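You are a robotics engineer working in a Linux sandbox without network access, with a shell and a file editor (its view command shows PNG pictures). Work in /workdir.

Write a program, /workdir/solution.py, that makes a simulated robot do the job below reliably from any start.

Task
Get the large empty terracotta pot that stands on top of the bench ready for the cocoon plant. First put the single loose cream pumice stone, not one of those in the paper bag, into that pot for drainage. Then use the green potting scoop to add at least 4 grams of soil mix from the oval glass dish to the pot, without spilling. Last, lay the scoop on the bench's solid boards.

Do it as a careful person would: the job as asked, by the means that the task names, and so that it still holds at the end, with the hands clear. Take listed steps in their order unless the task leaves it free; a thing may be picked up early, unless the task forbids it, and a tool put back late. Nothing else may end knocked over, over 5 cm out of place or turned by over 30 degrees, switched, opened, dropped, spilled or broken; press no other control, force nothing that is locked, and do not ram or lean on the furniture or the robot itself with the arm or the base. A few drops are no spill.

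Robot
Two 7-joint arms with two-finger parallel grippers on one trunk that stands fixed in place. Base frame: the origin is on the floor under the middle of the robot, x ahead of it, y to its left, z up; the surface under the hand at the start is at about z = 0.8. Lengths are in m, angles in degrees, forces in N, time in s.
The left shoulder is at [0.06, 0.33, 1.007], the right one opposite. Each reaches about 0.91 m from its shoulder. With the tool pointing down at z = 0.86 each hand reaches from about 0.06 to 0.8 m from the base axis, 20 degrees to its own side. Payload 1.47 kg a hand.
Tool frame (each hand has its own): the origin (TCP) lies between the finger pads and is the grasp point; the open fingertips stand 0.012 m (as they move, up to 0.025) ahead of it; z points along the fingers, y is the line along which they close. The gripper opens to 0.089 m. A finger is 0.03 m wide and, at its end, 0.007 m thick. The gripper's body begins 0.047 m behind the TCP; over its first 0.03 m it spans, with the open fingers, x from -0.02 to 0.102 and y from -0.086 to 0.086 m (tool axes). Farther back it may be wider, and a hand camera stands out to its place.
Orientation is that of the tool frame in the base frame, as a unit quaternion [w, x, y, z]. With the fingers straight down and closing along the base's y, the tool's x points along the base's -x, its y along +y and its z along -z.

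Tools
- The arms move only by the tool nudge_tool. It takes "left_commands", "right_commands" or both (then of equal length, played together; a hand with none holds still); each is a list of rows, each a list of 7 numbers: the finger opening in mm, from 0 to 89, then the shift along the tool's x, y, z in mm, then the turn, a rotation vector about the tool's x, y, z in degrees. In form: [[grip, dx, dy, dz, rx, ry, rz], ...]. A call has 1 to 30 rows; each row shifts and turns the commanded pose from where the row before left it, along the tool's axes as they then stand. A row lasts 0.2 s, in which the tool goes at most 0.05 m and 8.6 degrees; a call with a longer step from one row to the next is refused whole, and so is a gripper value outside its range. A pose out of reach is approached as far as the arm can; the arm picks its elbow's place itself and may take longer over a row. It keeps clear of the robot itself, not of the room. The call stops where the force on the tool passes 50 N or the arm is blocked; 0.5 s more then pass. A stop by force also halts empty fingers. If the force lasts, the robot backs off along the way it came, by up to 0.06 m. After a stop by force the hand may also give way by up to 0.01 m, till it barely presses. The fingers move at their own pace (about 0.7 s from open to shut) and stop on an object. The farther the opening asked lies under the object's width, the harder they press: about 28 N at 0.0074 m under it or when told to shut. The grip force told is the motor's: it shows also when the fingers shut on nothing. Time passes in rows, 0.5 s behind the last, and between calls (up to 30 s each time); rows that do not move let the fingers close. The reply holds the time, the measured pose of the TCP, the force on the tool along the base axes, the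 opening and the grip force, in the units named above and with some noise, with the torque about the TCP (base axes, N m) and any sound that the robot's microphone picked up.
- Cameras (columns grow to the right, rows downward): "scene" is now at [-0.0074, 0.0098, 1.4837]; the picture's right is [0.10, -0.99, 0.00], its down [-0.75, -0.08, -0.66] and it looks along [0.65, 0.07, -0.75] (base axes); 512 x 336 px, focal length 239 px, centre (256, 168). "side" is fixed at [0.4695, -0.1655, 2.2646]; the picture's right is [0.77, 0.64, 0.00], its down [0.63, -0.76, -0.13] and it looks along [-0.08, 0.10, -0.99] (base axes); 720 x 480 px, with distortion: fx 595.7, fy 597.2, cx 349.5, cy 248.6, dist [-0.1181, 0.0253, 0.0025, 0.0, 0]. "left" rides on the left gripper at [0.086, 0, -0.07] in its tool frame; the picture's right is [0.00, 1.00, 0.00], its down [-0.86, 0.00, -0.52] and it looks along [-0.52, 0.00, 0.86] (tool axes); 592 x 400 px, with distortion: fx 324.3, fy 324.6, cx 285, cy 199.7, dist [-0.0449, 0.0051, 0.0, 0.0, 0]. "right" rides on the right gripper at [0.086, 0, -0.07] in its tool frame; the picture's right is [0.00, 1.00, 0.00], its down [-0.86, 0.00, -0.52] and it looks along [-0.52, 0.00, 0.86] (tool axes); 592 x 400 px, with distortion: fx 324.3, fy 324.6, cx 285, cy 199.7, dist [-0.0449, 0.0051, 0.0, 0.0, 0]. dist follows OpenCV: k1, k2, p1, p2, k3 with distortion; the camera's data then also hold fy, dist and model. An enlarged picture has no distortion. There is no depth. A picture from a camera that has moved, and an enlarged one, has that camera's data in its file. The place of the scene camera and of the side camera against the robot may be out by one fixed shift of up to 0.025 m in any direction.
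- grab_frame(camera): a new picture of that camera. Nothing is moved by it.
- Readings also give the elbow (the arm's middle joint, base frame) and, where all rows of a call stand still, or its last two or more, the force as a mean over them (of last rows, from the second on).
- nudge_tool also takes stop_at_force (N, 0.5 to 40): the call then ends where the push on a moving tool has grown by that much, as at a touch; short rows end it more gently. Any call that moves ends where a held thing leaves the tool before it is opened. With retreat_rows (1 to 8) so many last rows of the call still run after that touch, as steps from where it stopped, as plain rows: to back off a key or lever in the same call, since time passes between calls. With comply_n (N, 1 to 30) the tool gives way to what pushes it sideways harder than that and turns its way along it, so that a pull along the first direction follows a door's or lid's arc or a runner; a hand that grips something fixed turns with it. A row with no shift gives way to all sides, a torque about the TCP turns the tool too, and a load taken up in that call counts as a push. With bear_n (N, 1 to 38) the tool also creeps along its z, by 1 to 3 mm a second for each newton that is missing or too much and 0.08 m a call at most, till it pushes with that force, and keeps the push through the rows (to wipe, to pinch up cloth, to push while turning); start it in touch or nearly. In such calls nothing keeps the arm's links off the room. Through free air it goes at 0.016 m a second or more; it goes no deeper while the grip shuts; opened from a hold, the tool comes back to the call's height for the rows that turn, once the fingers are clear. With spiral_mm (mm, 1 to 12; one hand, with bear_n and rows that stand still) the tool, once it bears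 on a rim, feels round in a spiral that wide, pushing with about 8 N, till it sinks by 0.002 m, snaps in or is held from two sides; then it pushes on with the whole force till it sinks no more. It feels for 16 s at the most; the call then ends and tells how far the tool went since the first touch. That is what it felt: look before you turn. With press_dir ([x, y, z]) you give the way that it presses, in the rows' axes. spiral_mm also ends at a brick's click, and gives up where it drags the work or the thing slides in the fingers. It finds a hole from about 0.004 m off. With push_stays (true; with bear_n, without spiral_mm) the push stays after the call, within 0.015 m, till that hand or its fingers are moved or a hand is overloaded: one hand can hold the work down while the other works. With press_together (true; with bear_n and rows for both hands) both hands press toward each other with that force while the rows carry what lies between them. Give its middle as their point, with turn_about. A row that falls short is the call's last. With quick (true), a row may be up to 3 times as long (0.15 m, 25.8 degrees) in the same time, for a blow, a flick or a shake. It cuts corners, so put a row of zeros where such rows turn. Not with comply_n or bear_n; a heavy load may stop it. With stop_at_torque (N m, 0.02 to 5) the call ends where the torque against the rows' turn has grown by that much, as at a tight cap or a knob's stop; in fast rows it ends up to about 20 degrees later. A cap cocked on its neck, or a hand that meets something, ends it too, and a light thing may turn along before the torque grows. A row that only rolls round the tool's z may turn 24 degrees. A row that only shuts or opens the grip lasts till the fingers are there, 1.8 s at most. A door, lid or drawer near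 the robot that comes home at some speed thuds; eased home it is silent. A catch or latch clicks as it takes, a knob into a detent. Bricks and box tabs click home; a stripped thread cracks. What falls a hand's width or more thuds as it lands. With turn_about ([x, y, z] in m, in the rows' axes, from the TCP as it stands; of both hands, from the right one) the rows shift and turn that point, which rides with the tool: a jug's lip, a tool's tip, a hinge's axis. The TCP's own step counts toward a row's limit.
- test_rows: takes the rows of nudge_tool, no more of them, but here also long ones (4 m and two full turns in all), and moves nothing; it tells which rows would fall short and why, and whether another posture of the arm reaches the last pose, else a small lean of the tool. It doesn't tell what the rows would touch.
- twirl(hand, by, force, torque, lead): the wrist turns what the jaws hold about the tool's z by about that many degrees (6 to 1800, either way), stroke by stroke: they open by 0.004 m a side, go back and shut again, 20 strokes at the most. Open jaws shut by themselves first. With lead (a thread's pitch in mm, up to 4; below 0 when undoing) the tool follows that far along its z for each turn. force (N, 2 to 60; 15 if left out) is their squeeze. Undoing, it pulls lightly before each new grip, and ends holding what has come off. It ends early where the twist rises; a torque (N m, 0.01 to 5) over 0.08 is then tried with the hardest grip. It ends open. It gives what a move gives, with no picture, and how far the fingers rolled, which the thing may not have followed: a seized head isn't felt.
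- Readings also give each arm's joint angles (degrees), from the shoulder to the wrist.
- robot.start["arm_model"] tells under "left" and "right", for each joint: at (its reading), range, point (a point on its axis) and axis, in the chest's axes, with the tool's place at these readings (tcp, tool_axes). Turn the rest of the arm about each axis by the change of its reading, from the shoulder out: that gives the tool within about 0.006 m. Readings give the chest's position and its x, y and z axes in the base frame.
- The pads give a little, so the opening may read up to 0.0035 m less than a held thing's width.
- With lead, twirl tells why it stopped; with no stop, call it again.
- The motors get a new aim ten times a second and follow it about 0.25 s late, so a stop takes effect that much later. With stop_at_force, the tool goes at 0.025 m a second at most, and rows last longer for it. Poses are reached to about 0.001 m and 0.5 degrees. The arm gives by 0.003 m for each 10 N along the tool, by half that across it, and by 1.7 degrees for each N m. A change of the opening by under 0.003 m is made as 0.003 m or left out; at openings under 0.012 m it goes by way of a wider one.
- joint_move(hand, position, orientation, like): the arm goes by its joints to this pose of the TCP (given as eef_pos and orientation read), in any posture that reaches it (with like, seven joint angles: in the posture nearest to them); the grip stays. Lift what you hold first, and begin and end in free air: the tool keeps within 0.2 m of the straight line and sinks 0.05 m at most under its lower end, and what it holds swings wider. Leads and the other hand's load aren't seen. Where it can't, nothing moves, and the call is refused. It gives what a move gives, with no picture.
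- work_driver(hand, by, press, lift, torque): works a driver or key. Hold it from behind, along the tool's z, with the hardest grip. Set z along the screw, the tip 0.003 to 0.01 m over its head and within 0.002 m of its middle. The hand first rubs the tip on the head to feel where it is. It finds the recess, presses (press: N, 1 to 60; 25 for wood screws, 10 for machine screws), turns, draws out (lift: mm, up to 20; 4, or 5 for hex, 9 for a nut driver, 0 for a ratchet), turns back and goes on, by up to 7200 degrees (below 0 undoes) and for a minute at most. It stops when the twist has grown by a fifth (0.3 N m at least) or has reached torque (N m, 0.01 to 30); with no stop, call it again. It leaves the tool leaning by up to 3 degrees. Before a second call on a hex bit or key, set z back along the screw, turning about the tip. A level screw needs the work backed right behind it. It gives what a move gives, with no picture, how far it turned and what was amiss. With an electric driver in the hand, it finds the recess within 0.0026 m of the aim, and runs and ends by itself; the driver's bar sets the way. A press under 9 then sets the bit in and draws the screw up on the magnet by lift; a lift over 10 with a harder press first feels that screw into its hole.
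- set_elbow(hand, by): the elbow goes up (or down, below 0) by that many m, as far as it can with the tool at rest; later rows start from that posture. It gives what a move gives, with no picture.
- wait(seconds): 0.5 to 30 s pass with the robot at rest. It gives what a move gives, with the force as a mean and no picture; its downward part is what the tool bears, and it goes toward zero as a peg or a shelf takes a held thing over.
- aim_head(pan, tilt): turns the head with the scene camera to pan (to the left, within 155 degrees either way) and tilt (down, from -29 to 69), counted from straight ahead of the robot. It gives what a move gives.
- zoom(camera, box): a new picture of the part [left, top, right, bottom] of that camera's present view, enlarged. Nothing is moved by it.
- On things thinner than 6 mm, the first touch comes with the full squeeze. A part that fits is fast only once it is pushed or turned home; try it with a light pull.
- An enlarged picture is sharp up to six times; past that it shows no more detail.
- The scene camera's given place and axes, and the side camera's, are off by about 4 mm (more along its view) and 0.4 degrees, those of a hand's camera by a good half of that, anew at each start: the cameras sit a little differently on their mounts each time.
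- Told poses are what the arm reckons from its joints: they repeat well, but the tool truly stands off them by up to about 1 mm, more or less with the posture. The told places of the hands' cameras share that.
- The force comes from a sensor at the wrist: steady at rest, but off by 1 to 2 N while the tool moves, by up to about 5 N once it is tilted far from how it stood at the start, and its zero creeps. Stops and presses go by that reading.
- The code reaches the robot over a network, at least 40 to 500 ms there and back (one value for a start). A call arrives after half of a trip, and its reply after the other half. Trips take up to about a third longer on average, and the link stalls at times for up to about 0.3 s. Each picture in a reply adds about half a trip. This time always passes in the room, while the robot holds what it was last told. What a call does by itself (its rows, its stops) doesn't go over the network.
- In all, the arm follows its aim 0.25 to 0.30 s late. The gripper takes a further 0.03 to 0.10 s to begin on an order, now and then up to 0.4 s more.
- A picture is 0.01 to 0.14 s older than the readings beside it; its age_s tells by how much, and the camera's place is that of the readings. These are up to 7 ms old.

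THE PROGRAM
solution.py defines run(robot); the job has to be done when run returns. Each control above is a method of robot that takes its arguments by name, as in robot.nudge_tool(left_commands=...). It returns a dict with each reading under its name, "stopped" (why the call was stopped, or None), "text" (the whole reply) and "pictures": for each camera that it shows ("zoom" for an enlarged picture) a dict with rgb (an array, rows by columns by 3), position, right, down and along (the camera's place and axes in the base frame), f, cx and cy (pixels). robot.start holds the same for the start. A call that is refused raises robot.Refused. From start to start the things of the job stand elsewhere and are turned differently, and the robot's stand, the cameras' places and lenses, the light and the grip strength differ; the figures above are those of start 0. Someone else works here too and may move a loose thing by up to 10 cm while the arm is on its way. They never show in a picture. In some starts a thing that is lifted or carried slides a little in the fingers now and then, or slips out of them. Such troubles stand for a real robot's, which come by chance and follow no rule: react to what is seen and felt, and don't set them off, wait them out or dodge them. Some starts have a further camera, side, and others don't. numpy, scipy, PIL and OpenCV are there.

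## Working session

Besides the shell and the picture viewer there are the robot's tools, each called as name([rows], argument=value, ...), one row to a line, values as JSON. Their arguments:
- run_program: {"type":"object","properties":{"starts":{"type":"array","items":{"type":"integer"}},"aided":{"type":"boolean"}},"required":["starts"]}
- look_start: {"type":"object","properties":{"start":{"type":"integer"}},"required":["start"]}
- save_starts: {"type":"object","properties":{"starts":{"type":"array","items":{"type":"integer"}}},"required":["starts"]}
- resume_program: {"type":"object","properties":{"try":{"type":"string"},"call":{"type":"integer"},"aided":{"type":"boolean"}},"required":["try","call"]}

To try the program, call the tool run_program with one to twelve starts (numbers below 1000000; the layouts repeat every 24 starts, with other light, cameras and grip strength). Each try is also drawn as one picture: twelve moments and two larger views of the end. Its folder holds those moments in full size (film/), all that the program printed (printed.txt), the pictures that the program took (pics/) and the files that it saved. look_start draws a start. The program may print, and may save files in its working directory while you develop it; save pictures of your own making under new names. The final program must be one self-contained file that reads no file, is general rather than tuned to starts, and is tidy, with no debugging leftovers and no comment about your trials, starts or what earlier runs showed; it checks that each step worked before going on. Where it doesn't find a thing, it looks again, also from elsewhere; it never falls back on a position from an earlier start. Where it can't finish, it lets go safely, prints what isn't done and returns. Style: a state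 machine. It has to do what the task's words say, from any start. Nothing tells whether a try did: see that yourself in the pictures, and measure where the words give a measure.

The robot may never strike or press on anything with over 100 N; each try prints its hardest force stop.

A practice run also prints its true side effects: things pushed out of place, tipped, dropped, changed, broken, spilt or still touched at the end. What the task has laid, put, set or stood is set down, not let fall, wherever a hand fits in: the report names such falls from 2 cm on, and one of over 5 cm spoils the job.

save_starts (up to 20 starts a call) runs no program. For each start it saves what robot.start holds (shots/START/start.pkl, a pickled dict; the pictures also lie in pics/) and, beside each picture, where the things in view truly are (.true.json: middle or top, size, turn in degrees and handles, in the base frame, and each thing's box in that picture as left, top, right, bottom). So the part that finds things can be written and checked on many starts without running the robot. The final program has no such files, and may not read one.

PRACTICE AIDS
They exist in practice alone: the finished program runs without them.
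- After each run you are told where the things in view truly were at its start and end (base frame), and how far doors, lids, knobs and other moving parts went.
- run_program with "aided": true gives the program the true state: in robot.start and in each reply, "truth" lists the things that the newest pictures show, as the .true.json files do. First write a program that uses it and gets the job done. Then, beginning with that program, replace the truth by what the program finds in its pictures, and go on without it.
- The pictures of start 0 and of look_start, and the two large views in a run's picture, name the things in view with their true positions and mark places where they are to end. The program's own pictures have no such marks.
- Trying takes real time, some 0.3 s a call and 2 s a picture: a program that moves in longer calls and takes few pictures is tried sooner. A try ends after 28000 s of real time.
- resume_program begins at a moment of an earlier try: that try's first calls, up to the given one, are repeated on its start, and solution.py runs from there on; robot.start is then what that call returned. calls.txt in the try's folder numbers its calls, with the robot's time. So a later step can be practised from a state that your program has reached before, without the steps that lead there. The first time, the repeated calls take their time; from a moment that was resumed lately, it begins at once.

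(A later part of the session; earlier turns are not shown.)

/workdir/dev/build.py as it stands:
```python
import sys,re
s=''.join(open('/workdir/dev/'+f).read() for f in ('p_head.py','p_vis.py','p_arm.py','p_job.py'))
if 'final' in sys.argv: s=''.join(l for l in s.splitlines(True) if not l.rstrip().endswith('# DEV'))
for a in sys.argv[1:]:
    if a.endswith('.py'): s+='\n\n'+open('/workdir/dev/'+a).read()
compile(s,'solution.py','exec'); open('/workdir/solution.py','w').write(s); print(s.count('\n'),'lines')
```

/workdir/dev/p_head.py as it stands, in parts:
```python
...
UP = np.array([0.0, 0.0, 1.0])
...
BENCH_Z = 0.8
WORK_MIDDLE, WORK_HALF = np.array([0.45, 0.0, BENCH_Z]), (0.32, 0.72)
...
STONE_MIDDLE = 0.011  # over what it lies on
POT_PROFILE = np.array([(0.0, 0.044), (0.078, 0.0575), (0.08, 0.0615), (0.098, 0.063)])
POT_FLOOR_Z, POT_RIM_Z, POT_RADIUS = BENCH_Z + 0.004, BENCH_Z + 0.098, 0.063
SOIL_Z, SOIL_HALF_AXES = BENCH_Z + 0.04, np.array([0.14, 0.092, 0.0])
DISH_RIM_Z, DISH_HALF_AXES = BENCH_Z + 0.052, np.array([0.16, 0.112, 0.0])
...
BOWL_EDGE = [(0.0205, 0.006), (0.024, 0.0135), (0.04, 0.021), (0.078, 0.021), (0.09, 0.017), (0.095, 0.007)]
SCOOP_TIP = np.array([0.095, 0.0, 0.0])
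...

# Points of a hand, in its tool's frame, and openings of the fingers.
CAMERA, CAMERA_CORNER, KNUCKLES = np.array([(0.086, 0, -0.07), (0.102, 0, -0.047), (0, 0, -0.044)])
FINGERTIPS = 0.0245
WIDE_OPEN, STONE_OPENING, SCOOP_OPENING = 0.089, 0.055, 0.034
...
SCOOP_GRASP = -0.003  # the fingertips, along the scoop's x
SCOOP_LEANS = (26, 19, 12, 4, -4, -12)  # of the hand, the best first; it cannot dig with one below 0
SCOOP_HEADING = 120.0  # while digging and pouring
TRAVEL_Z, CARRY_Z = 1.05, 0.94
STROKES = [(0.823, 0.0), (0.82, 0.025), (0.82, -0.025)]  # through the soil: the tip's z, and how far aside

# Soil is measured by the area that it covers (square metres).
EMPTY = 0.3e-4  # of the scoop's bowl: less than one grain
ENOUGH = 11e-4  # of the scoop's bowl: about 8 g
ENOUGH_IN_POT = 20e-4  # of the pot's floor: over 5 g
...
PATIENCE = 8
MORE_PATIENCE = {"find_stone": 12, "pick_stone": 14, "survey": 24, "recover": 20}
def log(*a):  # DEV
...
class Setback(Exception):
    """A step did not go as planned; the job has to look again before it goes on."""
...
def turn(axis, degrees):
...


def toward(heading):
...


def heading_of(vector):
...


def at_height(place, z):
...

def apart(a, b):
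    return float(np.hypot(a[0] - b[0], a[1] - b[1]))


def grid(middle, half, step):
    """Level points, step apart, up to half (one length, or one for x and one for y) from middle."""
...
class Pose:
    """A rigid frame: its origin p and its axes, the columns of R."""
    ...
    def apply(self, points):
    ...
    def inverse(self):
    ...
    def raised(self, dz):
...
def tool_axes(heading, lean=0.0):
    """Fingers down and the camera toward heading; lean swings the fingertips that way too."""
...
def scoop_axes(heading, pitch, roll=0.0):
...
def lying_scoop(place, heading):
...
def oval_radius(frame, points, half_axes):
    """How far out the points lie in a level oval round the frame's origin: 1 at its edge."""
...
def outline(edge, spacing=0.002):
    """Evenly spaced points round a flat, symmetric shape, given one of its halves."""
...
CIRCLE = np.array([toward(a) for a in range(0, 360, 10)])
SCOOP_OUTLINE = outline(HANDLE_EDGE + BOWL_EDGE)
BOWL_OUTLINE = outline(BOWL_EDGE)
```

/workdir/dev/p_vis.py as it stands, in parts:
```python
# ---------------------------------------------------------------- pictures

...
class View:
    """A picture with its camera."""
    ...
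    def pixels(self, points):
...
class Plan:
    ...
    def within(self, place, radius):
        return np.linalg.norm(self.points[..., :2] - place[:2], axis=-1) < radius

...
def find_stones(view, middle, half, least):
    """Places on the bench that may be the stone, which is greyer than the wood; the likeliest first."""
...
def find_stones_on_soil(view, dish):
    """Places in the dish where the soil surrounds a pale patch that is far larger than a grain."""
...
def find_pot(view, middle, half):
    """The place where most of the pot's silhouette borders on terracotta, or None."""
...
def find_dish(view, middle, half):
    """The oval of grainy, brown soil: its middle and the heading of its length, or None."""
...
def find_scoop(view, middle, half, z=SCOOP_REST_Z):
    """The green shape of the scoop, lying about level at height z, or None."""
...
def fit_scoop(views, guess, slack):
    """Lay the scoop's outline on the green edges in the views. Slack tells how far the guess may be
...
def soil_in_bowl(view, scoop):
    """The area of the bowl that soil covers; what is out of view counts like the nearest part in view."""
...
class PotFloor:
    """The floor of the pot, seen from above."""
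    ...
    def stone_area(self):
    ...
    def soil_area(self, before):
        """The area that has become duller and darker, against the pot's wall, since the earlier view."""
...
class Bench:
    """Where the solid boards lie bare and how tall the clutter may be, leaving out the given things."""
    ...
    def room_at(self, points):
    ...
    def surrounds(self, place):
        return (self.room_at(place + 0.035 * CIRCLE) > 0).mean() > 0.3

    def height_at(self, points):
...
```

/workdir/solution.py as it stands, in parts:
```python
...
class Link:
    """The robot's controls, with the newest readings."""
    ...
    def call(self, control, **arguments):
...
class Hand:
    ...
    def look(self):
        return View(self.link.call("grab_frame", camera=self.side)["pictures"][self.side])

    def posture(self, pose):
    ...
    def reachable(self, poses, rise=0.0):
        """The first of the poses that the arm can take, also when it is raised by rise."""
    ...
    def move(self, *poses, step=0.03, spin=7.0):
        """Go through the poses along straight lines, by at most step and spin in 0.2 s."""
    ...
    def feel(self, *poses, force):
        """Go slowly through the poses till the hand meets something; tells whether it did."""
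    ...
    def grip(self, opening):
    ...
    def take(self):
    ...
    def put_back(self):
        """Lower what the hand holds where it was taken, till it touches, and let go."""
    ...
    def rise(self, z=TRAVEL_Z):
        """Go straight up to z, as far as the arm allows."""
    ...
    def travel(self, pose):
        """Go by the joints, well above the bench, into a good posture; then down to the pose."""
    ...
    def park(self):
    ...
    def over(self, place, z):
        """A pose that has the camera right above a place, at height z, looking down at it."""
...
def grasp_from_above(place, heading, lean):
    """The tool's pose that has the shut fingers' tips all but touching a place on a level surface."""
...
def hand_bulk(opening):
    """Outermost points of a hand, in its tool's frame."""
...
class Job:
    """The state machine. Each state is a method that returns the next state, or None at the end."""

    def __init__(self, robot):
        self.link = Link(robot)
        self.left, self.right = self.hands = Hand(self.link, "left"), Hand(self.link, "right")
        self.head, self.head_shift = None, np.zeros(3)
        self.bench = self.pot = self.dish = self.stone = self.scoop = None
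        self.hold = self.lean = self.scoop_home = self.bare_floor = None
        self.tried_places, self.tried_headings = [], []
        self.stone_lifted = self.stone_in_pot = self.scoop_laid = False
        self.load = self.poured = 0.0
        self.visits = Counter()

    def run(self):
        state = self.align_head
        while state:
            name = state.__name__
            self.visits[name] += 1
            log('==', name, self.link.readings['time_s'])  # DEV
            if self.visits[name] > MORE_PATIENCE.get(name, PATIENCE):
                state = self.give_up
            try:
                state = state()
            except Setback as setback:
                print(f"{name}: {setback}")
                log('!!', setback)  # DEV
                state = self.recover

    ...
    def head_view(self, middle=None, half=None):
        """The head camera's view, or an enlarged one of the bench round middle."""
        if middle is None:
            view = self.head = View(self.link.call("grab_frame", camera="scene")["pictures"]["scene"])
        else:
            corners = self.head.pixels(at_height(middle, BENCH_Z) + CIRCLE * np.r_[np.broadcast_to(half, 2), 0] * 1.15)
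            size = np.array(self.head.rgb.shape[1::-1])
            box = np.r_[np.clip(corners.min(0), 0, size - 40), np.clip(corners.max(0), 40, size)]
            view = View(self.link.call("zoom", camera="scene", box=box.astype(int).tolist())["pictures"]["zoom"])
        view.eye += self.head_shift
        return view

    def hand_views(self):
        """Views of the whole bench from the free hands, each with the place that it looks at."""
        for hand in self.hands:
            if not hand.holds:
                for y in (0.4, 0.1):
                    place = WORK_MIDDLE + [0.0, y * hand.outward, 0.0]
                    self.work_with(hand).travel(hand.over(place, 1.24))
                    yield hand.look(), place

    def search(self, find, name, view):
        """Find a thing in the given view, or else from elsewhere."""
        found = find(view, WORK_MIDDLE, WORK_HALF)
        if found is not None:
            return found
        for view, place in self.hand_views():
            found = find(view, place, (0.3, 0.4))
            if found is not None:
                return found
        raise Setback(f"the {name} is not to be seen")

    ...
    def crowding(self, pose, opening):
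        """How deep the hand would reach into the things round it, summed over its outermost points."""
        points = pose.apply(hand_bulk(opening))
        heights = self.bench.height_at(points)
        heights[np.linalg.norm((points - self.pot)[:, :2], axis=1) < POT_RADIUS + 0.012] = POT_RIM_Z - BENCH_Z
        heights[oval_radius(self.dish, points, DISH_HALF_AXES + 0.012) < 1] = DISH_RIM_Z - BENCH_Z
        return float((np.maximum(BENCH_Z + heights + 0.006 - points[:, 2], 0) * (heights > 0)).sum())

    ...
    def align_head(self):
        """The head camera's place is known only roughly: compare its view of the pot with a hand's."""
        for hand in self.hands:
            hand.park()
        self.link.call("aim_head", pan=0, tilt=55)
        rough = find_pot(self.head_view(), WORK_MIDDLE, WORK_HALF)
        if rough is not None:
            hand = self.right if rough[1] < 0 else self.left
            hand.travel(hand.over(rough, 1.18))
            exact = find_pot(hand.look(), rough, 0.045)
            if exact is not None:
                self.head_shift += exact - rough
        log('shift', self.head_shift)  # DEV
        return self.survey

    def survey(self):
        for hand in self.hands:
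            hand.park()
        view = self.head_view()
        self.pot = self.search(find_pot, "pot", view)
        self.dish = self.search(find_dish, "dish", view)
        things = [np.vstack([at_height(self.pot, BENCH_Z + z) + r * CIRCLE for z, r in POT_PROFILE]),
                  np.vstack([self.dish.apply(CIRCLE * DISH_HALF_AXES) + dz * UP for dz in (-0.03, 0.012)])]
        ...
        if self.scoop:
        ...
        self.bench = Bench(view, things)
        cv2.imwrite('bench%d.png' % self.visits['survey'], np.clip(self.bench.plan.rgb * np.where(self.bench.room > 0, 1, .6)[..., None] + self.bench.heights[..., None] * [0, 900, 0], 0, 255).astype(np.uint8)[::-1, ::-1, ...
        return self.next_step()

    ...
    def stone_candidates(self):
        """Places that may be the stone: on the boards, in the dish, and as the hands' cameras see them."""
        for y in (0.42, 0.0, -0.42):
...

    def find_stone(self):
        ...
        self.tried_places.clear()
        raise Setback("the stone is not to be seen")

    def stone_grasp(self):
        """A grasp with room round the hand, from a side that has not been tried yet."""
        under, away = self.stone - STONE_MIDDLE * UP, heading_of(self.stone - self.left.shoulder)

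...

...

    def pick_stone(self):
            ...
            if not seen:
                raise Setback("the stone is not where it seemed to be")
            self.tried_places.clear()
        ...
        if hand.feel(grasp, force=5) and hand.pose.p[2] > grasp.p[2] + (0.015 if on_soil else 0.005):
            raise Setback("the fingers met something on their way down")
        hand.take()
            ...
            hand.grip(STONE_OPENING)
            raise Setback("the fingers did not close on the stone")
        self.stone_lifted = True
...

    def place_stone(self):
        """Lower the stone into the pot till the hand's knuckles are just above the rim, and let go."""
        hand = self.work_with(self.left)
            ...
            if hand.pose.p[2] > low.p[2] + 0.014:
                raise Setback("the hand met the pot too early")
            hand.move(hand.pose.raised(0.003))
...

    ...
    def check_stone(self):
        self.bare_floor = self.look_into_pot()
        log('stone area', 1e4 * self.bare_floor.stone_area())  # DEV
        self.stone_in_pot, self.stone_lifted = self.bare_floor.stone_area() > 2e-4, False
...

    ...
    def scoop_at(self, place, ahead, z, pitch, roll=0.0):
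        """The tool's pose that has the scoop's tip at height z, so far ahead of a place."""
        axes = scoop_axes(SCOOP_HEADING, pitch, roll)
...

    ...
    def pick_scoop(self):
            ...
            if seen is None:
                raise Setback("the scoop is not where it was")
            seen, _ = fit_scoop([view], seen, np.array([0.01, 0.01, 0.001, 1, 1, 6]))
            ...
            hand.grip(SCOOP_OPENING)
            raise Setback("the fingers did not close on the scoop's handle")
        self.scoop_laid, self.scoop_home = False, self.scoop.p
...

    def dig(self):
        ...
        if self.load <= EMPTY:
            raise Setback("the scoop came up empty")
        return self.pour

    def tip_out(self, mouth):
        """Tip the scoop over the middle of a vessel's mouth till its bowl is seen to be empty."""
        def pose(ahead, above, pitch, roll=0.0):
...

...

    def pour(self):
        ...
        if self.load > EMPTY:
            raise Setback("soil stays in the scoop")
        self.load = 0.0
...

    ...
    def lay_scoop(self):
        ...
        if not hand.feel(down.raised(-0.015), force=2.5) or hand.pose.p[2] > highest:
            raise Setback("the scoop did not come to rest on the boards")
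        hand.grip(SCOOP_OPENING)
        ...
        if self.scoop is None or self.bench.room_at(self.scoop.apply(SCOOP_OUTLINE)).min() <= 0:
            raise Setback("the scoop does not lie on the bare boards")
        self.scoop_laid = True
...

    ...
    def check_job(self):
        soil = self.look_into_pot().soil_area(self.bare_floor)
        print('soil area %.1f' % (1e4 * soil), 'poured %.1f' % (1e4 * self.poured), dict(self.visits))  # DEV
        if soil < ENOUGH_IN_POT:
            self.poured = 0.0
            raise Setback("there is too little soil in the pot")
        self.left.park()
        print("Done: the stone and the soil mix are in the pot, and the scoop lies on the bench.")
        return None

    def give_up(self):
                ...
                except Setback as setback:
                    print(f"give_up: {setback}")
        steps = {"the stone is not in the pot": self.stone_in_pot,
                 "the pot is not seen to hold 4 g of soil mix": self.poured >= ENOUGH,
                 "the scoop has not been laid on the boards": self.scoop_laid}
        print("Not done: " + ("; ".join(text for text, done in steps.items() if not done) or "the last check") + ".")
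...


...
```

View /tmp/m.png

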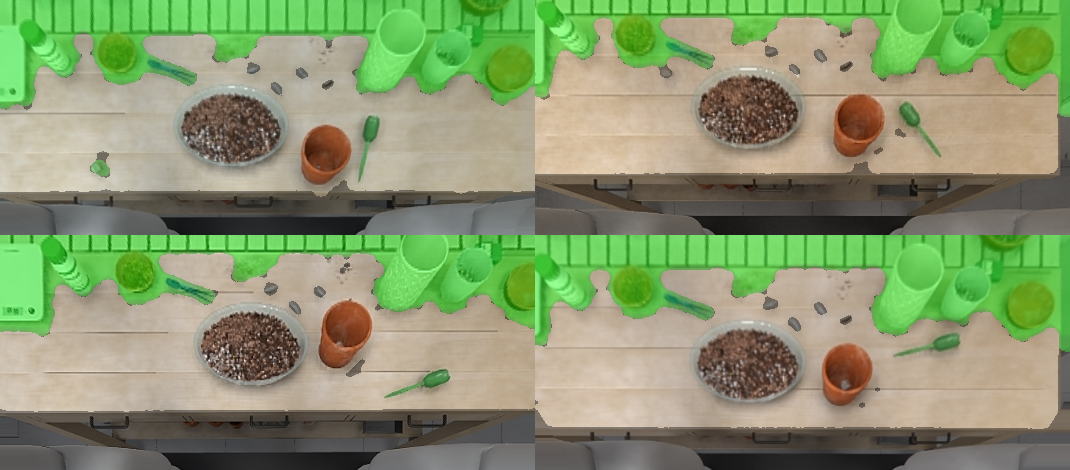

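```bash
cd /workdir/dev; grep -h "^stone area" ../runs/0{17,18,19,20,21}_*/log.txt | awk '{printf "%.1f ",$3}'; echo; cat > p_job.py <<'E'
# ---------------------------------------------------------------- the job

def home_in(name, place, go, see):
    """Go toward a thing and look again, till it is seen where the hand was aimed. Gives its place."""
    for _ in range(4):
        go(place)
        aimed, place = place, see(place)
        if place is None:
            raise Setback(f"the {name} is not where it was")
        if apart(aimed, place) < 0.01:
            return place
    raise Setback(f"the {name} does not stay in its place")


def scoop_grasp(scoop, lean):
    """The tool's pose that takes the scoop by its handle, just behind the bowl."""
    sample_scoop = lying_scoop(np.zeros(3), 0.0)
    return scoop @ sample_scoop.inverse() @ grasp_from_above(np.array([SCOOP_GRASP, 0.0, BENCH_Z]), 0.0, lean)


class Job:
    """The state machine. Each state is a method that returns the next state, or None at the end.

    align_head > survey > find_stone > pick_stone > place_stone > check_stone > survey >
    pick_scoop > dig > pour > lay_scoop > check_job. A setback leads by recover to a new survey;
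    a state that keeps coming back leads to give_up. The left hand moves the stone, the right the scoop.
    """

    def __init__(self, robot):
        self.link = Link(robot)
        self.left, self.right = self.hands = Hand(self.link, "left"), Hand(self.link, "right")
        self.head, self.head_shift = None, np.zeros(3)
        self.bench = self.pot = self.dish = self.stone = self.scoop = None
        self.hold = None  # the scoop's pose in the right hand's frame
        self.scoop_home = self.bare_floor = None
        self.tried_places, self.tried_headings = [], []
        self.stone_lifted = self.stone_in_pot = self.scoop_loaded = self.scoop_laid = False
        self.poured = 0.0
        self.visits = Counter()

    def run(self):
        state = self.align_head
        while state:
            name = state.__name__
            self.visits[name] += 1
            log('==', name, self.link.readings['time_s'])  # DEV
            if self.visits[name] > MORE_PATIENCE.get(name, PATIENCE):
                state = self.give_up
            try:
                state = state()
            except Setback as setback:
                print(f"{name}: {setback}")
                log('!!', setback)  # DEV
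                state = self.recover

    def next_step(self):
        if not self.stone_in_pot:
            if self.left.holds:
                return self.place_stone
            return self.check_stone if self.stone_lifted else self.find_stone
        if self.right.holds:
            return self.dig if self.poured < ENOUGH else self.lay_scoop
        return self.check_job if self.scoop_laid and self.poured >= ENOUGH else self.pick_scoop

    # ---- looking and planning

    def head_view(self, middle=None, half=None):
        """The head camera's view, or an enlarged one of the bench round middle."""
        if middle is None:
            view = self.head = View(self.link.call("grab_frame", camera="scene")["pictures"]["scene"])
        else:
            corners = self.head.pixels(at_height(middle, BENCH_Z) + 1.15 * half * CIRCLE)
            size = np.array(self.head.rgb.shape[1::-1])
            box = np.r_[np.clip(corners.min(0), 0, size - 40), np.clip(corners.max(0), 40, size)]
            view = View(self.link.call("zoom", camera="scene", box=box.astype(int).tolist())["pictures"]["zoom"])
        view.eye += self.head_shift
        return view

    def hand_views(self):
        """Views of the whole bench from the free hands, each with the place that it looks at."""
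        for hand in self.hands:
            if not hand.holds:
                for y in (0.4, 0.1):
                    place = WORK_MIDDLE + [0.0, y * hand.outward, 0.0]
                    self.work_with(hand).travel(hand.over(place, 1.24))
                    yield hand.look(), place

    def search(self, find, name, view):
        """Find a thing in the given view, or else from elsewhere."""
        found = find(view, WORK_MIDDLE, WORK_HALF)
        if found is not None:
            return found
        for view, place in self.hand_views():
            found = find(view, place, (0.3, 0.4))
            if found is not None:
                return found
        raise Setback(f"the {name} is not to be seen")

    def work_with(self, hand):
        (self.right if hand is self.left else self.left).park()
        return hand

    def crowding(self, pose, opening):
        """How deep the hand would reach into the things round it, summed over its outermost points."""
        points = pose.apply(hand_bulk(opening))
        heights = self.bench.height_at(points)
        heights[apart(points, self.pot) < POT_RADIUS + 0.012] = POT_RIM_Z - BENCH_Z
        heights[oval_radius(self.dish, points, DISH_HALF_AXES + 0.012) < 1] = DISH_RIM_Z - BENCH_Z
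        return float((np.maximum(BENCH_Z + heights + 0.006 - points[:, 2], 0) * (heights > 0)).sum())

    # ---- getting one's bearings

    def align_head(self):
        """The head camera's place is known only roughly: compare its view of the pot with a hand's."""
        for hand in self.hands:
            hand.park()
        self.link.call("aim_head", pan=0, tilt=55)
        rough = find_pot(self.head_view(), WORK_MIDDLE, WORK_HALF)
        if rough is not None:
            hand = self.right if rough[1] < 0 else self.left
            hand.travel(hand.over(rough, 1.18))
            exact = find_pot(hand.look(), rough, 0.045)
            if exact is not None:
                self.head_shift += exact - rough
        log('shift', self.head_shift)  # DEV
        return self.survey

    def survey(self):
        for hand in self.hands:
            hand.park()
        view = self.head_view()
        self.pot = self.search(find_pot, "pot", view)
        self.dish = self.search(find_dish, "dish", view)
        self.scoop = self.spot_scoop(view, WORK_MIDDLE, WORK_HALF)
        things = [np.vstack([at_height(self.pot, BENCH_Z + z) + r * CIRCLE for z, r in POT_PROFILE]),
                  np.vstack([self.dish.raised(dz).apply(CIRCLE * DISH_HALF_AXES) for dz in (-0.03, 0.012)])]
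        if self.scoop:
            things.append(self.scoop.apply(SCOOP_OUTLINE))
        self.bench = Bench(view, things)
        cv2.imwrite('bench%d.png' % self.visits['survey'], np.clip(self.bench.plan.rgb * np.where(self.bench.room > 0, 1, .6)[..., None] + self.bench.heights[..., None] * [0, 900, 0], 0, 255).astype(np.uint8)[::-1, ::-1, ::-1])  # DEV
        return self.next_step()

    def recover(self):
        """Put a held scoop back, emptied over the dish; get the hands clear of the bench; look afresh."""
        if self.right.holds:
            lowest = (self.right.pose @ self.hold).apply(SCOOP_OUTLINE)[:, 2].min()
            self.right.rise(self.right.pose.p[2] + CARRY_Z - lowest)
            if self.scoop_loaded:
                self.scoop_loaded = False
                self.carry_over(self.dish.p)
                self.tip_out(at_height(self.dish.p, BENCH_Z + 0.08))
            self.right.put_back()
        self.scoop_loaded = False
        for hand in self.hands:
            hand.rise(0.96)
            if not hand.holds and hand.opening != WIDE_OPEN:
                hand.grip(WIDE_OPEN)
        return self.survey if self.head else self.align_head

    # ---- the stone

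    def stone_candidates(self):
        """Places that may be the stone: on the boards, in the dish, and as the hands' cameras see them."""
        for y in (0.42, 0.0, -0.42):
            middle = WORK_MIDDLE + [0.0, y, 0.0]
            places = find_stones(self.head_view(middle, 0.28), middle, (0.25, 0.28), 0.35)
            yield from filter(self.bench.surrounds, places)
        self.left.travel(self.left.over(self.dish.p, 1.15))
        yield from find_stones_on_soil(self.left.look(), self.dish)
        for view, place in self.hand_views():
            yield from filter(self.bench.surrounds, find_stones(view, place, (0.25, 0.3), 0.25))

    def find_stone(self):
        self.left.park()
        for place in self.stone_candidates():
            if all(apart(place, other) > 0.02 for other in self.tried_places):
                self.stone = place
                self.tried_places.append(place)
                return self.pick_stone
        self.tried_places.clear()
        raise Setback("the stone is not to be seen")

    def stone_grasp(self):
        """A grasp with room round the hand, from a side that has not been tried yet."""
        under, away = self.stone - STONE_MIDDLE * UP, heading_of(self.stone - self.left.shoulder)

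        def cost(choice):
            heading, lean = choice
            tried = sum(abs((heading - other + 90) % 180 - 90) < 25 for other in self.tried_headings)
            crowding = self.crowding(grasp_from_above(under, heading, lean), STONE_OPENING)
            return 50 * crowding + tried + abs(heading - away + 20) / 400 + abs(lean) / 30

        choices = sorted(product(away + np.arange(-90, 91, 15), (0, 15, -12, -21)), key=cost)
        return self.left.reachable((grasp_from_above(under, *choice) for choice in choices), TRAVEL_Z - BENCH_Z)

    def pick_stone(self):
        hand, on_soil = self.work_with(self.left), self.stone[2] > SOIL_Z
        grasp = self.stone_grasp()
        self.tried_headings.append(heading_of(grasp.R[:, 0]))
        hand.grip(STONE_OPENING)
        hand.travel(grasp.raised(0.16))
        for likeness, height in ((0.46, 0.075), (0.28, 0.04)):
            view = hand.look()
            seen = find_stones_on_soil(view, self.dish) if on_soil else find_stones(view, self.stone, 0.15, likeness)
            if not seen:
                raise Setback("the stone is not where it seemed to be")
            self.tried_places.clear()
            shift, self.stone = seen[0] - self.stone, seen[0]
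            if np.linalg.norm(shift) > 0.03:
                return self.pick_stone
            grasp = Pose(grasp.p + shift, grasp.R)
            hand.move(grasp.raised(height))
        if hand.feel(grasp, force=5) and hand.pose.p[2] > grasp.p[2] + (0.015 if on_soil else 0.005):
            raise Setback("the fingers met something on their way down")
        hand.take()
        if not 0.016 < hand.width < 0.036:
            hand.grip(STONE_OPENING)
            raise Setback("the fingers did not close on the stone")
        self.stone_lifted = True
        hand.move(grasp.raised(0.02), step=0.008)
        hand.move(grasp.raised(0.135))
        return self.place_stone

    def place_stone(self):
        """Lower the stone into the pot till the hand's knuckles are just above the rim, and let go."""
        hand = self.work_with(self.left)

        def in_mouth(pot):
            turns = (tool_axes(heading_of(pot - hand.shoulder), lean) for lean in (0, 10, 20, 30, 40))
            return hand.reachable((Pose(pot + 0.01 * UP - R @ KNUCKLES, R) for R in turns), 0.1)

        self.pot = home_in("pot", self.pot, lambda pot: hand.move(in_mouth(pot).raised(0.1)),
                           lambda pot: self.spot_pot(hand, pot))
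        low = in_mouth(self.pot)
        hand.move(low.raised(0.07))
        if hand.feel(low, force=2.5):
            if hand.pose.p[2] > low.p[2] + 0.014:
                raise Setback("the hand met the pot too early")
            hand.move(hand.pose.raised(0.003))
        hand.grip(hand.width + 0.007)
        hand.move(low.raised(0.1))
        return self.check_stone

    def spot_pot(self, hand, near):
        """The pot's place as the hand's camera sees it, or else the head's."""
        seen = find_pot(hand.look(), near, 0.14)
        return find_pot(self.head_view(), near, 0.25) if seen is None else seen

    def look_into_pot(self):
        hand = self.work_with(self.left)
        hand.rise(0.98)
        hand.grip(WIDE_OPEN)
        self.pot = home_in("pot", self.pot, lambda pot: hand.travel(hand.over(pot, 1.12)),
                           lambda pot: self.spot_pot(hand, pot))
        return PotFloor(hand.look(), self.pot)

    def check_stone(self):
        self.bare_floor = self.look_into_pot()
        log('stone area', 1e4 * self.bare_floor.stone_area())  # DEV
        self.stone_in_pot, self.stone_lifted = self.bare_floor.stone_area() > STONE_IN_POT, False
        return self.survey

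    # ---- the scoop

    def spot_scoop(self, view, middle, half):
        """The scoop's rough pose, on the boards or (if it has slipped there) on the soil, or None."""
        on_soil = find_scoop(view, self.dish.p, 0.25, SOIL_Z + 0.01)
        if on_soil and oval_radius(self.dish, on_soil.p, DISH_HALF_AXES) < 1:
            return on_soil
        return find_scoop(view, middle, half)

    def locate_scoop(self):
        """The exact pose of the scoop, which lies under the right hand."""
        view = self.right.look()
        rough = self.spot_scoop(view, self.scoop.p, 0.22)
        if rough is None:
            raise Setback("the scoop is not where it was")
        if rough.p[2] > SOIL_Z:
            return fit_scoop([view, self.head_view()], rough, SLACK_ON_SOIL)[0]
        scoop = fit_scoop([view], rough, SLACK_ON_BOARDS)[0]
        return lying_scoop(scoop.p, heading_of(scoop.R[:, 0]))

    def check_hold(self):
        """See how the scoop sits in the fingers now. Gives the area of soil in its bowl."""
        view, tool = self.right.look(), self.right.pose
        scoop, share = fit_scoop([view], tool @ self.hold, SLACK_IN_HAND)
        h = tool.inverse() @ scoop; log('hold', share, h.p, np.degrees(np.arcsin(h.R[2, 0])), np.degrees(np.arcsin(h.R[1, 2])), 'load', 1e4 * soil_in_bowl(view, scoop))  # DEV
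        if share < 0.35 or not self.right.holds:
            raise Setback("the scoop does not sit in the fingers as it should")
        self.hold = tool.inverse() @ scoop
        return soil_in_bowl(view, scoop)

    def scoop_at(self, place, ahead, z, pitch, roll=0.0):
        """The tool's pose that has the scoop's tip at height z, so far ahead of a place."""
        axes = scoop_axes(SCOOP_HEADING, pitch, roll)
        tip = at_height(place + ahead * toward(SCOOP_HEADING), z)
        return Pose(tip - axes @ SCOOP_TIP, axes) @ self.hold.inverse()

    def pick_scoop(self):
        """Take the scoop; if the hand cannot lean as digging needs, lay it in a handier place first."""
        hand = self.work_with(self.right)
        self.scoop = self.scoop or self.search(self.spot_scoop, "scoop", self.head_view())
        grasps = {scoop_grasp(self.scoop, lean): lean for lean in SCOOP_LEANS}
        grasp = hand.reachable(sorted(grasps, key=lambda pose: self.crowding(pose, SCOOP_OPENING)), 0.22)
        lean = grasps[grasp]
        log('lean', lean, [self.crowding(g, SCOOP_OPENING) for g in grasps])  # DEV
        hand.grip(WIDE_OPEN)
        hand.travel(grasp.raised(0.2))
        for height in (0.07, 0.03):
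            aimed, self.scoop = self.scoop, self.locate_scoop()
            log('scoop at', self.scoop.p, heading_of(self.scoop.R[:, 0]), np.degrees(np.arcsin(self.scoop.R[2, :2])))  # DEV
            if apart(aimed.apply(SCOOP_OUTLINE), self.scoop.apply(SCOOP_OUTLINE)).max() > 0.035:
                return self.pick_scoop
            grasp = scoop_grasp(self.scoop, lean)
            hand.opening = SCOOP_OPENING
            hand.move(grasp.raised(height))
        if hand.feel(grasp.raised(-0.008), force=4) and hand.pose.p[2] > grasp.p[2] + 0.008:
            raise Setback("the fingers met something on their way down")
        hand.move(hand.pose.raised(0.002))
        hand.take()
        if not hand.holds or hand.width > 0.014:
            hand.grip(SCOOP_OPENING)
            raise Setback("the fingers did not close on the scoop's handle")
        self.hold, self.scoop_laid = hand.pose.inverse() @ self.scoop, False
        if self.scoop_home is None:
            self.scoop_home = self.scoop.p
        self.check_hold()
        hand.move(hand.pose.raised(0.02), step=0.008)
        hand.rise()
        return self.next_step() if lean > 0 else self.lay_scoop

    def spot_dish(self, near):
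        dish = find_dish(self.head_view(), near, 0.35)
        self.dish = dish or self.dish
        return dish and dish.p

    def dig(self):
        """Draw the scoop through the soil, and rock off over the dish whatever sits loosely."""
        hand = self.work_with(self.right)
        hand.travel(self.scoop_at(self.dish.p, -0.06, 0.97, -20))
        for z, aside in STROKES:
            self.check_hold()
            middle = home_in("dish", self.dish.p, lambda dish: hand.move(self.scoop_at(dish, -0.04, 0.915, -25)),
                             self.spot_dish)
            at = middle + aside * toward(SCOOP_HEADING + 90)
            hand.move(self.scoop_at(at, -0.06, 0.885, -35))
            self.scoop_loaded = True
            stroke = [(-0.055, z + 0.022, -35), (-0.03, z + 0.002, -35), (0.005, z, -28)]
            hand.feel(*(self.scoop_at(at, *point) for point in stroke), force=8)
            out = [(0.015, 0.85, -20), (0.02, 0.89, -8), (0.02, 0.915, 0)]
            hand.move(*(self.scoop_at(at, *point) for point in out), step=0.006, spin=3)
            self.check_hold()
            rocks = [(0, 22), (0, -22), (-18, 0), (0, 22), (0, -22), (0, 0)]
            hand.move(*(self.scoop_at(at, 0.02, 0.915, *rock) for rock in rocks), spin=6)
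            load = self.check_hold()
            if load + self.poured >= ENOUGH:
                break
        if load <= EMPTY:
            raise Setback("the scoop came up empty")
        self.carry_over(self.dish.p)
        return self.pour

    def carry_over(self, place):
        self.right.move(self.scoop_at(place, 0.03, CARRY_Z, 0), step=0.016, spin=2)

    def tip_out(self, mouth):
        """Tip the scoop over the middle of a vessel's mouth till its bowl is seen to be empty."""
        def pose(ahead, above, pitch, roll=0.0):
            tool = self.scoop_at(mouth, ahead, mouth[2] + above, pitch, roll)
            return tool.raised(max(0.0, mouth[2] + 0.008 - tool.apply(CAMERA_CORNER)[2]))

        way = [(0.02, 0.018, -20), (0.008, -0.005, -40), (-0.003, -0.015, -60), (-0.008, -0.015, -80)]
        self.right.move(*(pose(*point) for point in way), step=0.005, spin=3)
        for pitch in (-100, -108, -115):
            self.right.move(*(pose(-0.012, -0.012, pitch, roll) for roll in (0, 15, -15, 0)), step=0.012, spin=5)
            if self.check_hold() <= EMPTY:
                self.scoop_loaded = False
                break
        self.right.move(pose(-0.005, 0.02, -80), pose(0.01, 0.045, -45), pose(0.03, 0.06, -10))

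    def pour(self):
        self.pot = home_in("pot", self.pot, self.carry_over, lambda pot: self.spot_pot(self.right, pot))
        load = self.check_hold()
        self.tip_out(self.pot)
        self.poured += load
        if self.scoop_loaded:
            raise Setback("soil stays in the scoop")
        return self.next_step()

    def resting_places(self):
        """Poses of the scoop on bare boards, clear of everything and handy; near where it lay first."""
        places = grid(self.scoop_home, 0.3, 0.015).reshape(-1, 3)
        rated = []
        for heading in (60, 90, 30, 120):
            points = places[:, None] + SCOOP_OUTLINE[::8] @ turn("z", heading).T
            to_dish = (oval_radius(self.dish, points, DISH_HALF_AXES) - 1) * DISH_HALF_AXES[1]
            to_pot = apart(points, self.pot) - POT_RADIUS
            room = np.minimum.reduce([self.bench.room_at(points), to_pot, to_dish]).min(1)
            costs = apart(places, self.scoop_home) - 10 * np.minimum(room, 0.045) + abs(heading - 60) / 1000
            rated += [(costs[k], k, heading) for k in np.flatnonzero(room > 0.015)]
        rests = (lying_scoop(places[k], heading) for _, k, heading in sorted(rated))
        return (rest for rest in rests if self.right.posture(scoop_grasp(rest, SCOOP_LEANS[1])))

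    def lay_scoop(self):
        hand = self.work_with(self.right)
        tools = (rest @ self.hold.inverse() for rest in self.resting_places())
        down = hand.reachable((tool for tool in tools if not self.crowding(tool, SCOOP_OPENING)), 0.2)
        self.scoop = down @ self.hold
        if abs(heading_of((hand.pose.inverse() @ down).R[:, 0])) > 75:
            hand.travel(down.raised(0.2))
        hand.rise(1.0)
        hand.move(down.raised(0.17), down.raised(0.05))
        self.check_hold()
        down = self.scoop @ self.hold.inverse()
        hand.move(down.raised(0.03))
        if not hand.feel(down.raised(-0.015), force=2.5) or hand.pose.p[2] > down.p[2] + 0.024:
            raise Setback("the scoop did not come to rest on the boards")
        hand.grip(SCOOP_OPENING)
        hand.move(hand.pose.raised(0.03), step=0.01)
        hand.opening = WIDE_OPEN
        hand.move(down.raised(0.18))
        self.scoop = self.locate_scoop()
        if self.bench.room_at(self.scoop.apply(SCOOP_OUTLINE)).min() <= 0:
            raise Setback("the scoop does not lie on the bare boards")
        self.scoop_laid = True
        return self.next_step()

    # ---- the end

    def check_job(self):
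        soil = self.look_into_pot().soil_area(self.bare_floor)
        print('soil area %.1f' % (1e4 * soil), 'poured %.1f' % (1e4 * self.poured), {k: n for k, n in self.visits.items() if n > 1})  # DEV
        if soil < ENOUGH_IN_POT:
            self.poured = 0.0
            raise Setback("there is too little soil in the pot")
        self.left.park()
        print("Done: the stone and the soil mix are in the pot, and the scoop lies on the bench.")
        return None

    def give_up(self):
        """Put what the hands hold back where it was taken from, park them, and tell what is left to do."""
        for hand in self.hands:
            for step in (hand.put_back, hand.park):
                try:
                    step()
                except Setback as setback:
                    print(f"give_up: {setback}")
        steps = {"the stone is not in the pot": self.stone_in_pot,
                 "the pot is not seen to hold 4 g of soil mix": self.poured >= ENOUGH,
                 "the scoop has not been laid on the boards": self.scoop_laid}
        missing = [text for text, done in steps.items() if not done] or ["the result could not be checked"]
        print(f"Not done: {'; '.join(missing)}.")
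        return None


def run(robot):
    Job(robot).run()
E
python - <<'E'
h=open('p_head.py').read()
h=h.replace('''    return float(np.hypot(a[0] - b[0], a[1] - b[1]))''','''    """The level distance between places."""
    return np.linalg.norm((a - b)[..., :2], axis=-1)''')
h=h.replace('''
# Points of a hand''','''# How far a guess at its pose may be out: along its x, y and z, and about them.
SLACK_ON_BOARDS = np.array([0.01, 0.01, 0.001, 1, 1, 6])
SLACK_ON_SOIL = np.array([0.01, 0.01, 0.012, 6, 12, 6])
SLACK_IN_HAND = np.array([0.012, 0.002, 0.004, 3, 6, 1.5])

# Points of a hand''')
h=h.replace('''# Soil is measured by the area that it covers (square metres).
''','''# The stone and the soil are measured by the area that they cover (square metres).
STONE_IN_POT = 2e-4
''')
h=h.replace('''BOWL_OUTLINE = outline(BOWL_EDGE)
''','')
open('p_head.py','w').write(h)
v=open('p_vis.py').read().replace("> 0).mean() > 0.3","> 0).mean() > 0.45").replace("return np.linalg.norm(self.points[..., :2] - place[:2], axis=-1) < radius","return apart(self.points, place) < radius")
open('p_vis.py','w').write(v)
E
cat > f_move.py <<'E'
# fault: things seem to have been moved by 10 cm after they were last seen
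import random
def _off():
    return 0.1 * toward(random.uniform(0, 360))
def _once(name, change):
    old = getattr(Job, name)
    def new(self):
        if self.visits[name] == 1:
            random.seed(int(self.pot[0] * 1e5) + len(name)); change(self); log('FAULT', name)
        return old(self)
    new.__name__ = name
    setattr(Job, name, new)
def _stone(j): j.stone = j.stone + _off()
def _pot(j): j.pot = j.pot + _off()
def _dish(j): j.dish = Pose(j.dish.p + _off(), j.dish.R)
def _scoop(j): j.scoop = Pose(j.scoop.p + _off(), j.scoop.R @ turn('z', random.uniform(-30, 30)))
for n, c in (('pick_stone', _stone), ('place_stone', _pot), ('pick_scoop', _scoop), ('dig', _dish), ('pour', _pot), ('check_job', _pot)):
    _once(n, c)
E
python build.py f_move.py; python -m pyflakes ../solution.py 2>&1 | head
```

```text
5.3 5.8 0.0 6.6 6.4 6.5 7.3 5.6 7.0 6.2 4.1 6.5 5.7 6.3 5.9 6.4 4.5 6.9 6.4 6.6 5.7 6.4 5.7 6.0 5.3 6.9 6.1 0.0 4.5 0.0 0.0 0.0 6.2 0.0 5.9 
1176 lines
python3.13: No module named pyflakes
```

run_program(starts=[168,169,171,172])

```text
start 168: the program ran to its end; ended at 163 s after 107 calls; force stops 0; side effects: none; picture: runs/022_start168/film.png
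truly, at the start (base frame, m): pumice stone middle [0.36, 0.382, 0.811], turned -6.0 degrees; large terracotta pot middle [0.388, -0.229, 0.849], turned -116.0 degrees; green potting scoop middle [0.402, -0.37, 0.804], turned 9.0 degrees; oval glass dish middle [0.39, 0.1, 0.826], turned -90.0 degrees; potting bench top [0.46, 0.05, 0.8], turned -90.0 degrees; cocoon plant leaf middle [0.528, -0.027, 0.805], turned 40.0 degrees; cocoon plant leaf middle [0.583, 0.041, 0.805], turned -70.0 degrees; cocoon plant leaf middle [0.572, -0.103, 0.805], turned -140.0 degrees; shrivelled leaf middle [0.543, -0.182, 0.803], turned -55.0 degrees; tool drawer middle [0.416, 0.05, 0.705], slid to 0.0 (shut 0.0, open 0.32); sprung prong of the tweezer spoon middle [0.565, 0.261, 0.805], turned to -0.0 degrees (shut 0.0, open 15.0); cream glazed pot middle [0.575, -0.335, 0.858], turned -90.0 degrees; tweezer spoon middle [0.581, 0.285, 0.805], turned 70.0 degrees
truly, at the end (base frame, m): pumice stone middle [0.372, -0.24, 0.818], turned -93.0 degrees; large terracotta pot middle [0.388, -0.229, 0.849], turned -116.0 degrees; green potting scoop middle [0.405, -0.414, 0.804], turned 59.0 degrees; oval glass dish middle [0.39, 0.1, 0.826], turned -90.0 degrees; potting bench top [0.46, 0.05, 0.8], turned -90.0 degrees; lid middle [0.6, 0.605, 0.894], turned -90.0 degrees; pebble cup middle [0.575, -0.495, 0.838], turned -90.0 degrees; fertiliser jar middle [0.6, 0.605, 0.849], turned -90.0 degrees; cream glazed pot middle [0.577, -0.346, 0.858], turned -85.0 degrees; fertiliser saucer middle [0.625, 0.44, 0.809], turned -90.0 degrees; kitchen scale tare button middle [0.509, 0.74, 0.819], slid to -0.0 (shut 0.0, open 0.002); moisture meter middle [0.675, -0.668, 0.813],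 turned -90.0 degrees; tweezer spoon middle [0.581, 0.285, 0.805], turned 70.0 degrees; pot saucer middle [0.575, -0.71, 0.81], turned -90.0 degrees; sprung prong of the tweezer spoon middle [0.565, 0.261, 0.805], turned to -0.0 degrees (shut 0.0, open 15.0)
truly, parts that move: tool drawer slides from 0 (shut) to 320 (open) mm: 0 at the start, 0 to 0 on the way, 0 at the end; sprung prong of the tweezer spoon turns from 0 (shut) to 15 (open) degrees: -0 at the start, -0 to -0 on the way, -0 at the end; kitchen scale tare button slides from 0 (shut) to 2 (open) mm: -0 at the start, -0 to -0 on the way, -0 at the end; label drawer slides from 0 (shut) to 320 (open) mm: 0 at the start, 0 to 0 on the way, 0 at the end; cloth drawer slides from 0 (shut) to 320 (open) mm: 0 at the start, 0 to 0 on the way, 0 at the end; meter needle turns from -48 (shut) to 48 (open) degrees: -46 at the start, -46 to -46 on the way, -46 at the end
soil area 42.4 poured 14.1 {'survey': 2, 'pick_stone': 2, 'pick_scoop': 2}
Done: the stone and the soil mix are in the pot, and the scoop lies on the bench.

start 169: the program ran to its end; ended at 181 s after 108 calls; force stops 0; side effects: none; picture: runs/022_start169/film.png
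truly, at the start (base frame, m): pumice stone middle [0.357, 0.313, 0.811], turned -39.0 degrees; large terracotta pot middle [0.408, -0.222, 0.849], turned 144.0 degrees; green potting scoop middle [0.343, -0.392, 0.804], turned -148.0 degrees; oval glass dish middle [0.361, 0.105, 0.826], turned -88.0 degrees; potting bench top [0.46, 0.05, 0.8], turned -90.0 degrees; cocoon plant leaf middle [0.528, -0.027, 0.805], turned 40.0 degrees; cream glazed pot middle [0.575, -0.335, 0.858], turned -90.0 degrees; cocoon plant leaf middle [0.583, 0.041, 0.805], turned -70.0 degrees
truly, at the end (base frame, m): pumice stone middle [0.406, -0.196, 0.818], turned 63.0 degrees; large terracotta pot middle [0.408, -0.222, 0.849], turned 144.0 degrees; green potting scoop middle [0.351, -0.421, 0.804], turned 59.0 degrees; oval glass dish middle [0.361, 0.105, 0.826], turned -88.0 degrees; potting bench top [0.46, 0.05, 0.8], turned -90.0 degrees; lid middle [0.6, 0.605, 0.894], turned -90.0 degrees; pebble cup middle [0.575, -0.495, 0.838], turned -90.0 degrees; fertiliser jar middle [0.6, 0.605, 0.849], turned -90.0 degrees; cream glazed pot middle [0.575, -0.335, 0.858], turned -90.0 degrees; fertiliser saucer middle [0.625, 0.44, 0.809], turned -90.0 degrees; kitchen scale tare button middle [0.509, 0.74, 0.819], slid to -0.0 (shut 0.0, open 0.002); moisture meter middle [0.675, -0.668, 0.813], turned -90.0 degrees; tweezer spoon middle [0.581, 0.285, 0.805], turned 70.0 degrees; pot saucer middle [0.575, -0.71, 0.81], turned -90.0 degrees; sprung prong of the tweezer spoon middle [0.565, 0.261, 0.805], turned to -0.0 degrees (shut 0.0, open 15.0)
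truly, parts that move: sprung prong of the tweezer spoon turns from 0 (shut) to 15 (open) degrees: -0 at the start, -0 to -0 on the way, -0 at the end; cloth drawer slides from 0 (shut) to 320 (open) mm: 0 at the start, 0 to 0 on the way, 0 at the end; kitchen scale tare button slides from 0 (shut) to 2 (open) mm: -0 at the start, -0 to -0 on the way, -0 at the end; label drawer slides from 0 (shut) to 320 (open) mm: 0 at the start, 0 to 0 on the way, 0 at the end; tool drawer slides from 0 (shut) to 320 (open) mm: 0 at the start, 0 to 0 on the way, 0 at the end
soil area 34.9 poured 11.4 {'survey': 2, 'pick_stone': 2, 'pick_scoop': 2}
Done: the stone and the soil mix are in the pot, and the scoop lies on the bench.

start 171: the program ran to its end; ended at 153 s after 106 calls; force stops 0; side effects: none; picture: runs/022_start171/film.png
truly, at the start (base frame, m): pumice stone middle [0.517, 0.529, 0.811], turned -99.0 degrees; large terracotta pot middle [0.371, -0.214, 0.849], turned 37.0 degrees; green potting scoop middle [0.425, -0.437, 0.804], turned 32.0 degrees; oval glass dish middle [0.44, 0.1, 0.826], turned -90.0 degrees; potting bench top [0.51, 0.05, 0.8], turned -90.0 degrees; shrivelled leaf middle [0.593, -0.182, 0.803], turned -55.0 degrees; cream glazed pot middle [0.625, -0.335, 0.858], turned -90.0 degrees
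truly, at the end (base frame, m): pumice stone middle [0.376, -0.221, 0.818], turned -151.0 degrees; large terracotta pot middle [0.371, -0.214, 0.849], turned 37.0 degrees; green potting scoop middle [0.424, -0.437, 0.804], turned 60.0 degrees; oval glass dish middle [0.44, 0.1, 0.826], turned -90.0 degrees; potting bench top [0.51, 0.05, 0.8], turned -90.0 degrees; lid middle [0.65, 0.605, 0.894], turned -90.0 degrees; pebble cup middle [0.625, -0.495, 0.838], turned -90.0 degrees; fertiliser jar middle [0.65, 0.605, 0.849], turned -90.0 degrees; cream glazed pot middle [0.625, -0.335, 0.858], turned -90.0 degrees; fertiliser saucer middle [0.675, 0.44, 0.809], turned -90.0 degrees; kitchen scale tare button middle [0.559, 0.74, 0.819], slid to -0.0 (shut 0.0, open 0.002)
truly, parts that move: kitchen scale tare button slides from 0 (shut) to 2 (open) mm: -0 at the start, -0 to -0 on the way, -0 at the end; label drawer slides from 0 (shut) to 320 (open) mm: 0 at the start, 0 to 0 on the way, 0 at the end; sprung prong of the tweezer spoon turns from 0 (shut) to 15 (open) degrees: -0 at the start, -0 to -0 on the way, -0 at the end; tool drawer slides from 0 (shut) to 320 (open) mm: 0 at the start, 0 to 0 on the way, 0 at the end; cloth drawer slides from 0 (shut) to 320 (open) mm: 0 at the start, 0 to 0 on the way, 0 at the end; meter needle turns from -48 (shut) to 48 (open) degrees: -46 at the start, -46 to -46 on the way, -46 at the end
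soil area 30.7 poured 13.0 {'survey': 2, 'pick_stone': 2, 'pick_scoop': 2}
Done: the stone and the soil mix are in the pot, and the scoop lies on the bench.

start 172: the program ran to its end; ended at 185 s after 125 calls; force stops 0; side effects: none; picture: runs/022_start172/film.png
truly, at the start (base frame, m): pumice stone middle [0.514, 0.363, 0.811], turned 177.0 degrees; large terracotta pot middle [0.418, -0.123, 0.849], turned -176.0 degrees; green potting scoop middle [0.348, -0.296, 0.804], turned 154.0 degrees; oval glass dish middle [0.398, 0.137, 0.826], turned -90.0 degrees; potting bench top [0.51, 0.05, 0.8], turned -90.0 degrees; shrivelled leaf middle [0.593, -0.182, 0.803], turned -55.0 degrees; cream glazed pot middle [0.625, -0.335, 0.858], turned -90.0 degrees; cocoon plant leaf middle [0.578, -0.028, 0.805], turned 40.0 degrees; cocoon plant leaf middle [0.622, -0.103, 0.805], turned -140.0 degrees
truly, at the end (base frame, m): pumice stone middle [0.42, -0.117, 0.818], turned 145.0 degrees; large terracotta pot middle [0.418, -0.123, 0.849], turned -176.0 degrees; green potting scoop middle [0.4, -0.341, 0.804], turned 60.0 degrees; oval glass dish middle [0.398, 0.137, 0.826], turned -90.0 degrees; potting bench top [0.51, 0.05, 0.8], turned -90.0 degrees; lid middle [0.65, 0.605, 0.894], turned -90.0 degrees; pebble cup middle [0.625, -0.495, 0.838], turned -90.0 degrees; fertiliser jar middle [0.65, 0.605, 0.849], turned -90.0 degrees; cream glazed pot middle [0.625, -0.335, 0.858], turned -90.0 degrees; fertiliser saucer middle [0.675, 0.44, 0.809], turned -90.0 degrees; kitchen scale tare button middle [0.559, 0.74, 0.819], slid to -0.0 (shut 0.0, open 0.002)
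truly, parts that move: kitchen scale tare button slides from 0 (shut) to 2 (open) mm: -0 at the start, -0 to -0 on the way, -0 at the end; tool drawer slides from 0 (shut) to 320 (open) mm: 0 at the start, 0 to 0 on the way, 0 at the end; sprung prong of the tweezer spoon turns from 0 (shut) to 15 (open) degrees: -0 at the start, -0 to -0 on the way, -0 at the end; label drawer slides from 0 (shut) to 320 (open) mm: 0 at the start, 0 to 0 on the way, 0 at the end; cloth drawer slides from 0 (shut) to 320 (open) mm: 0 at the start, 0 to 0 on the way, 0 at the end
pick_scoop: the right hand lost what it held
soil area 25.6 poured 11.3 {'survey': 3, 'pick_stone': 2, 'pick_scoop': 3}
Done: the stone and the soil mix are in the pot, and the scoop lies on the bench.
```

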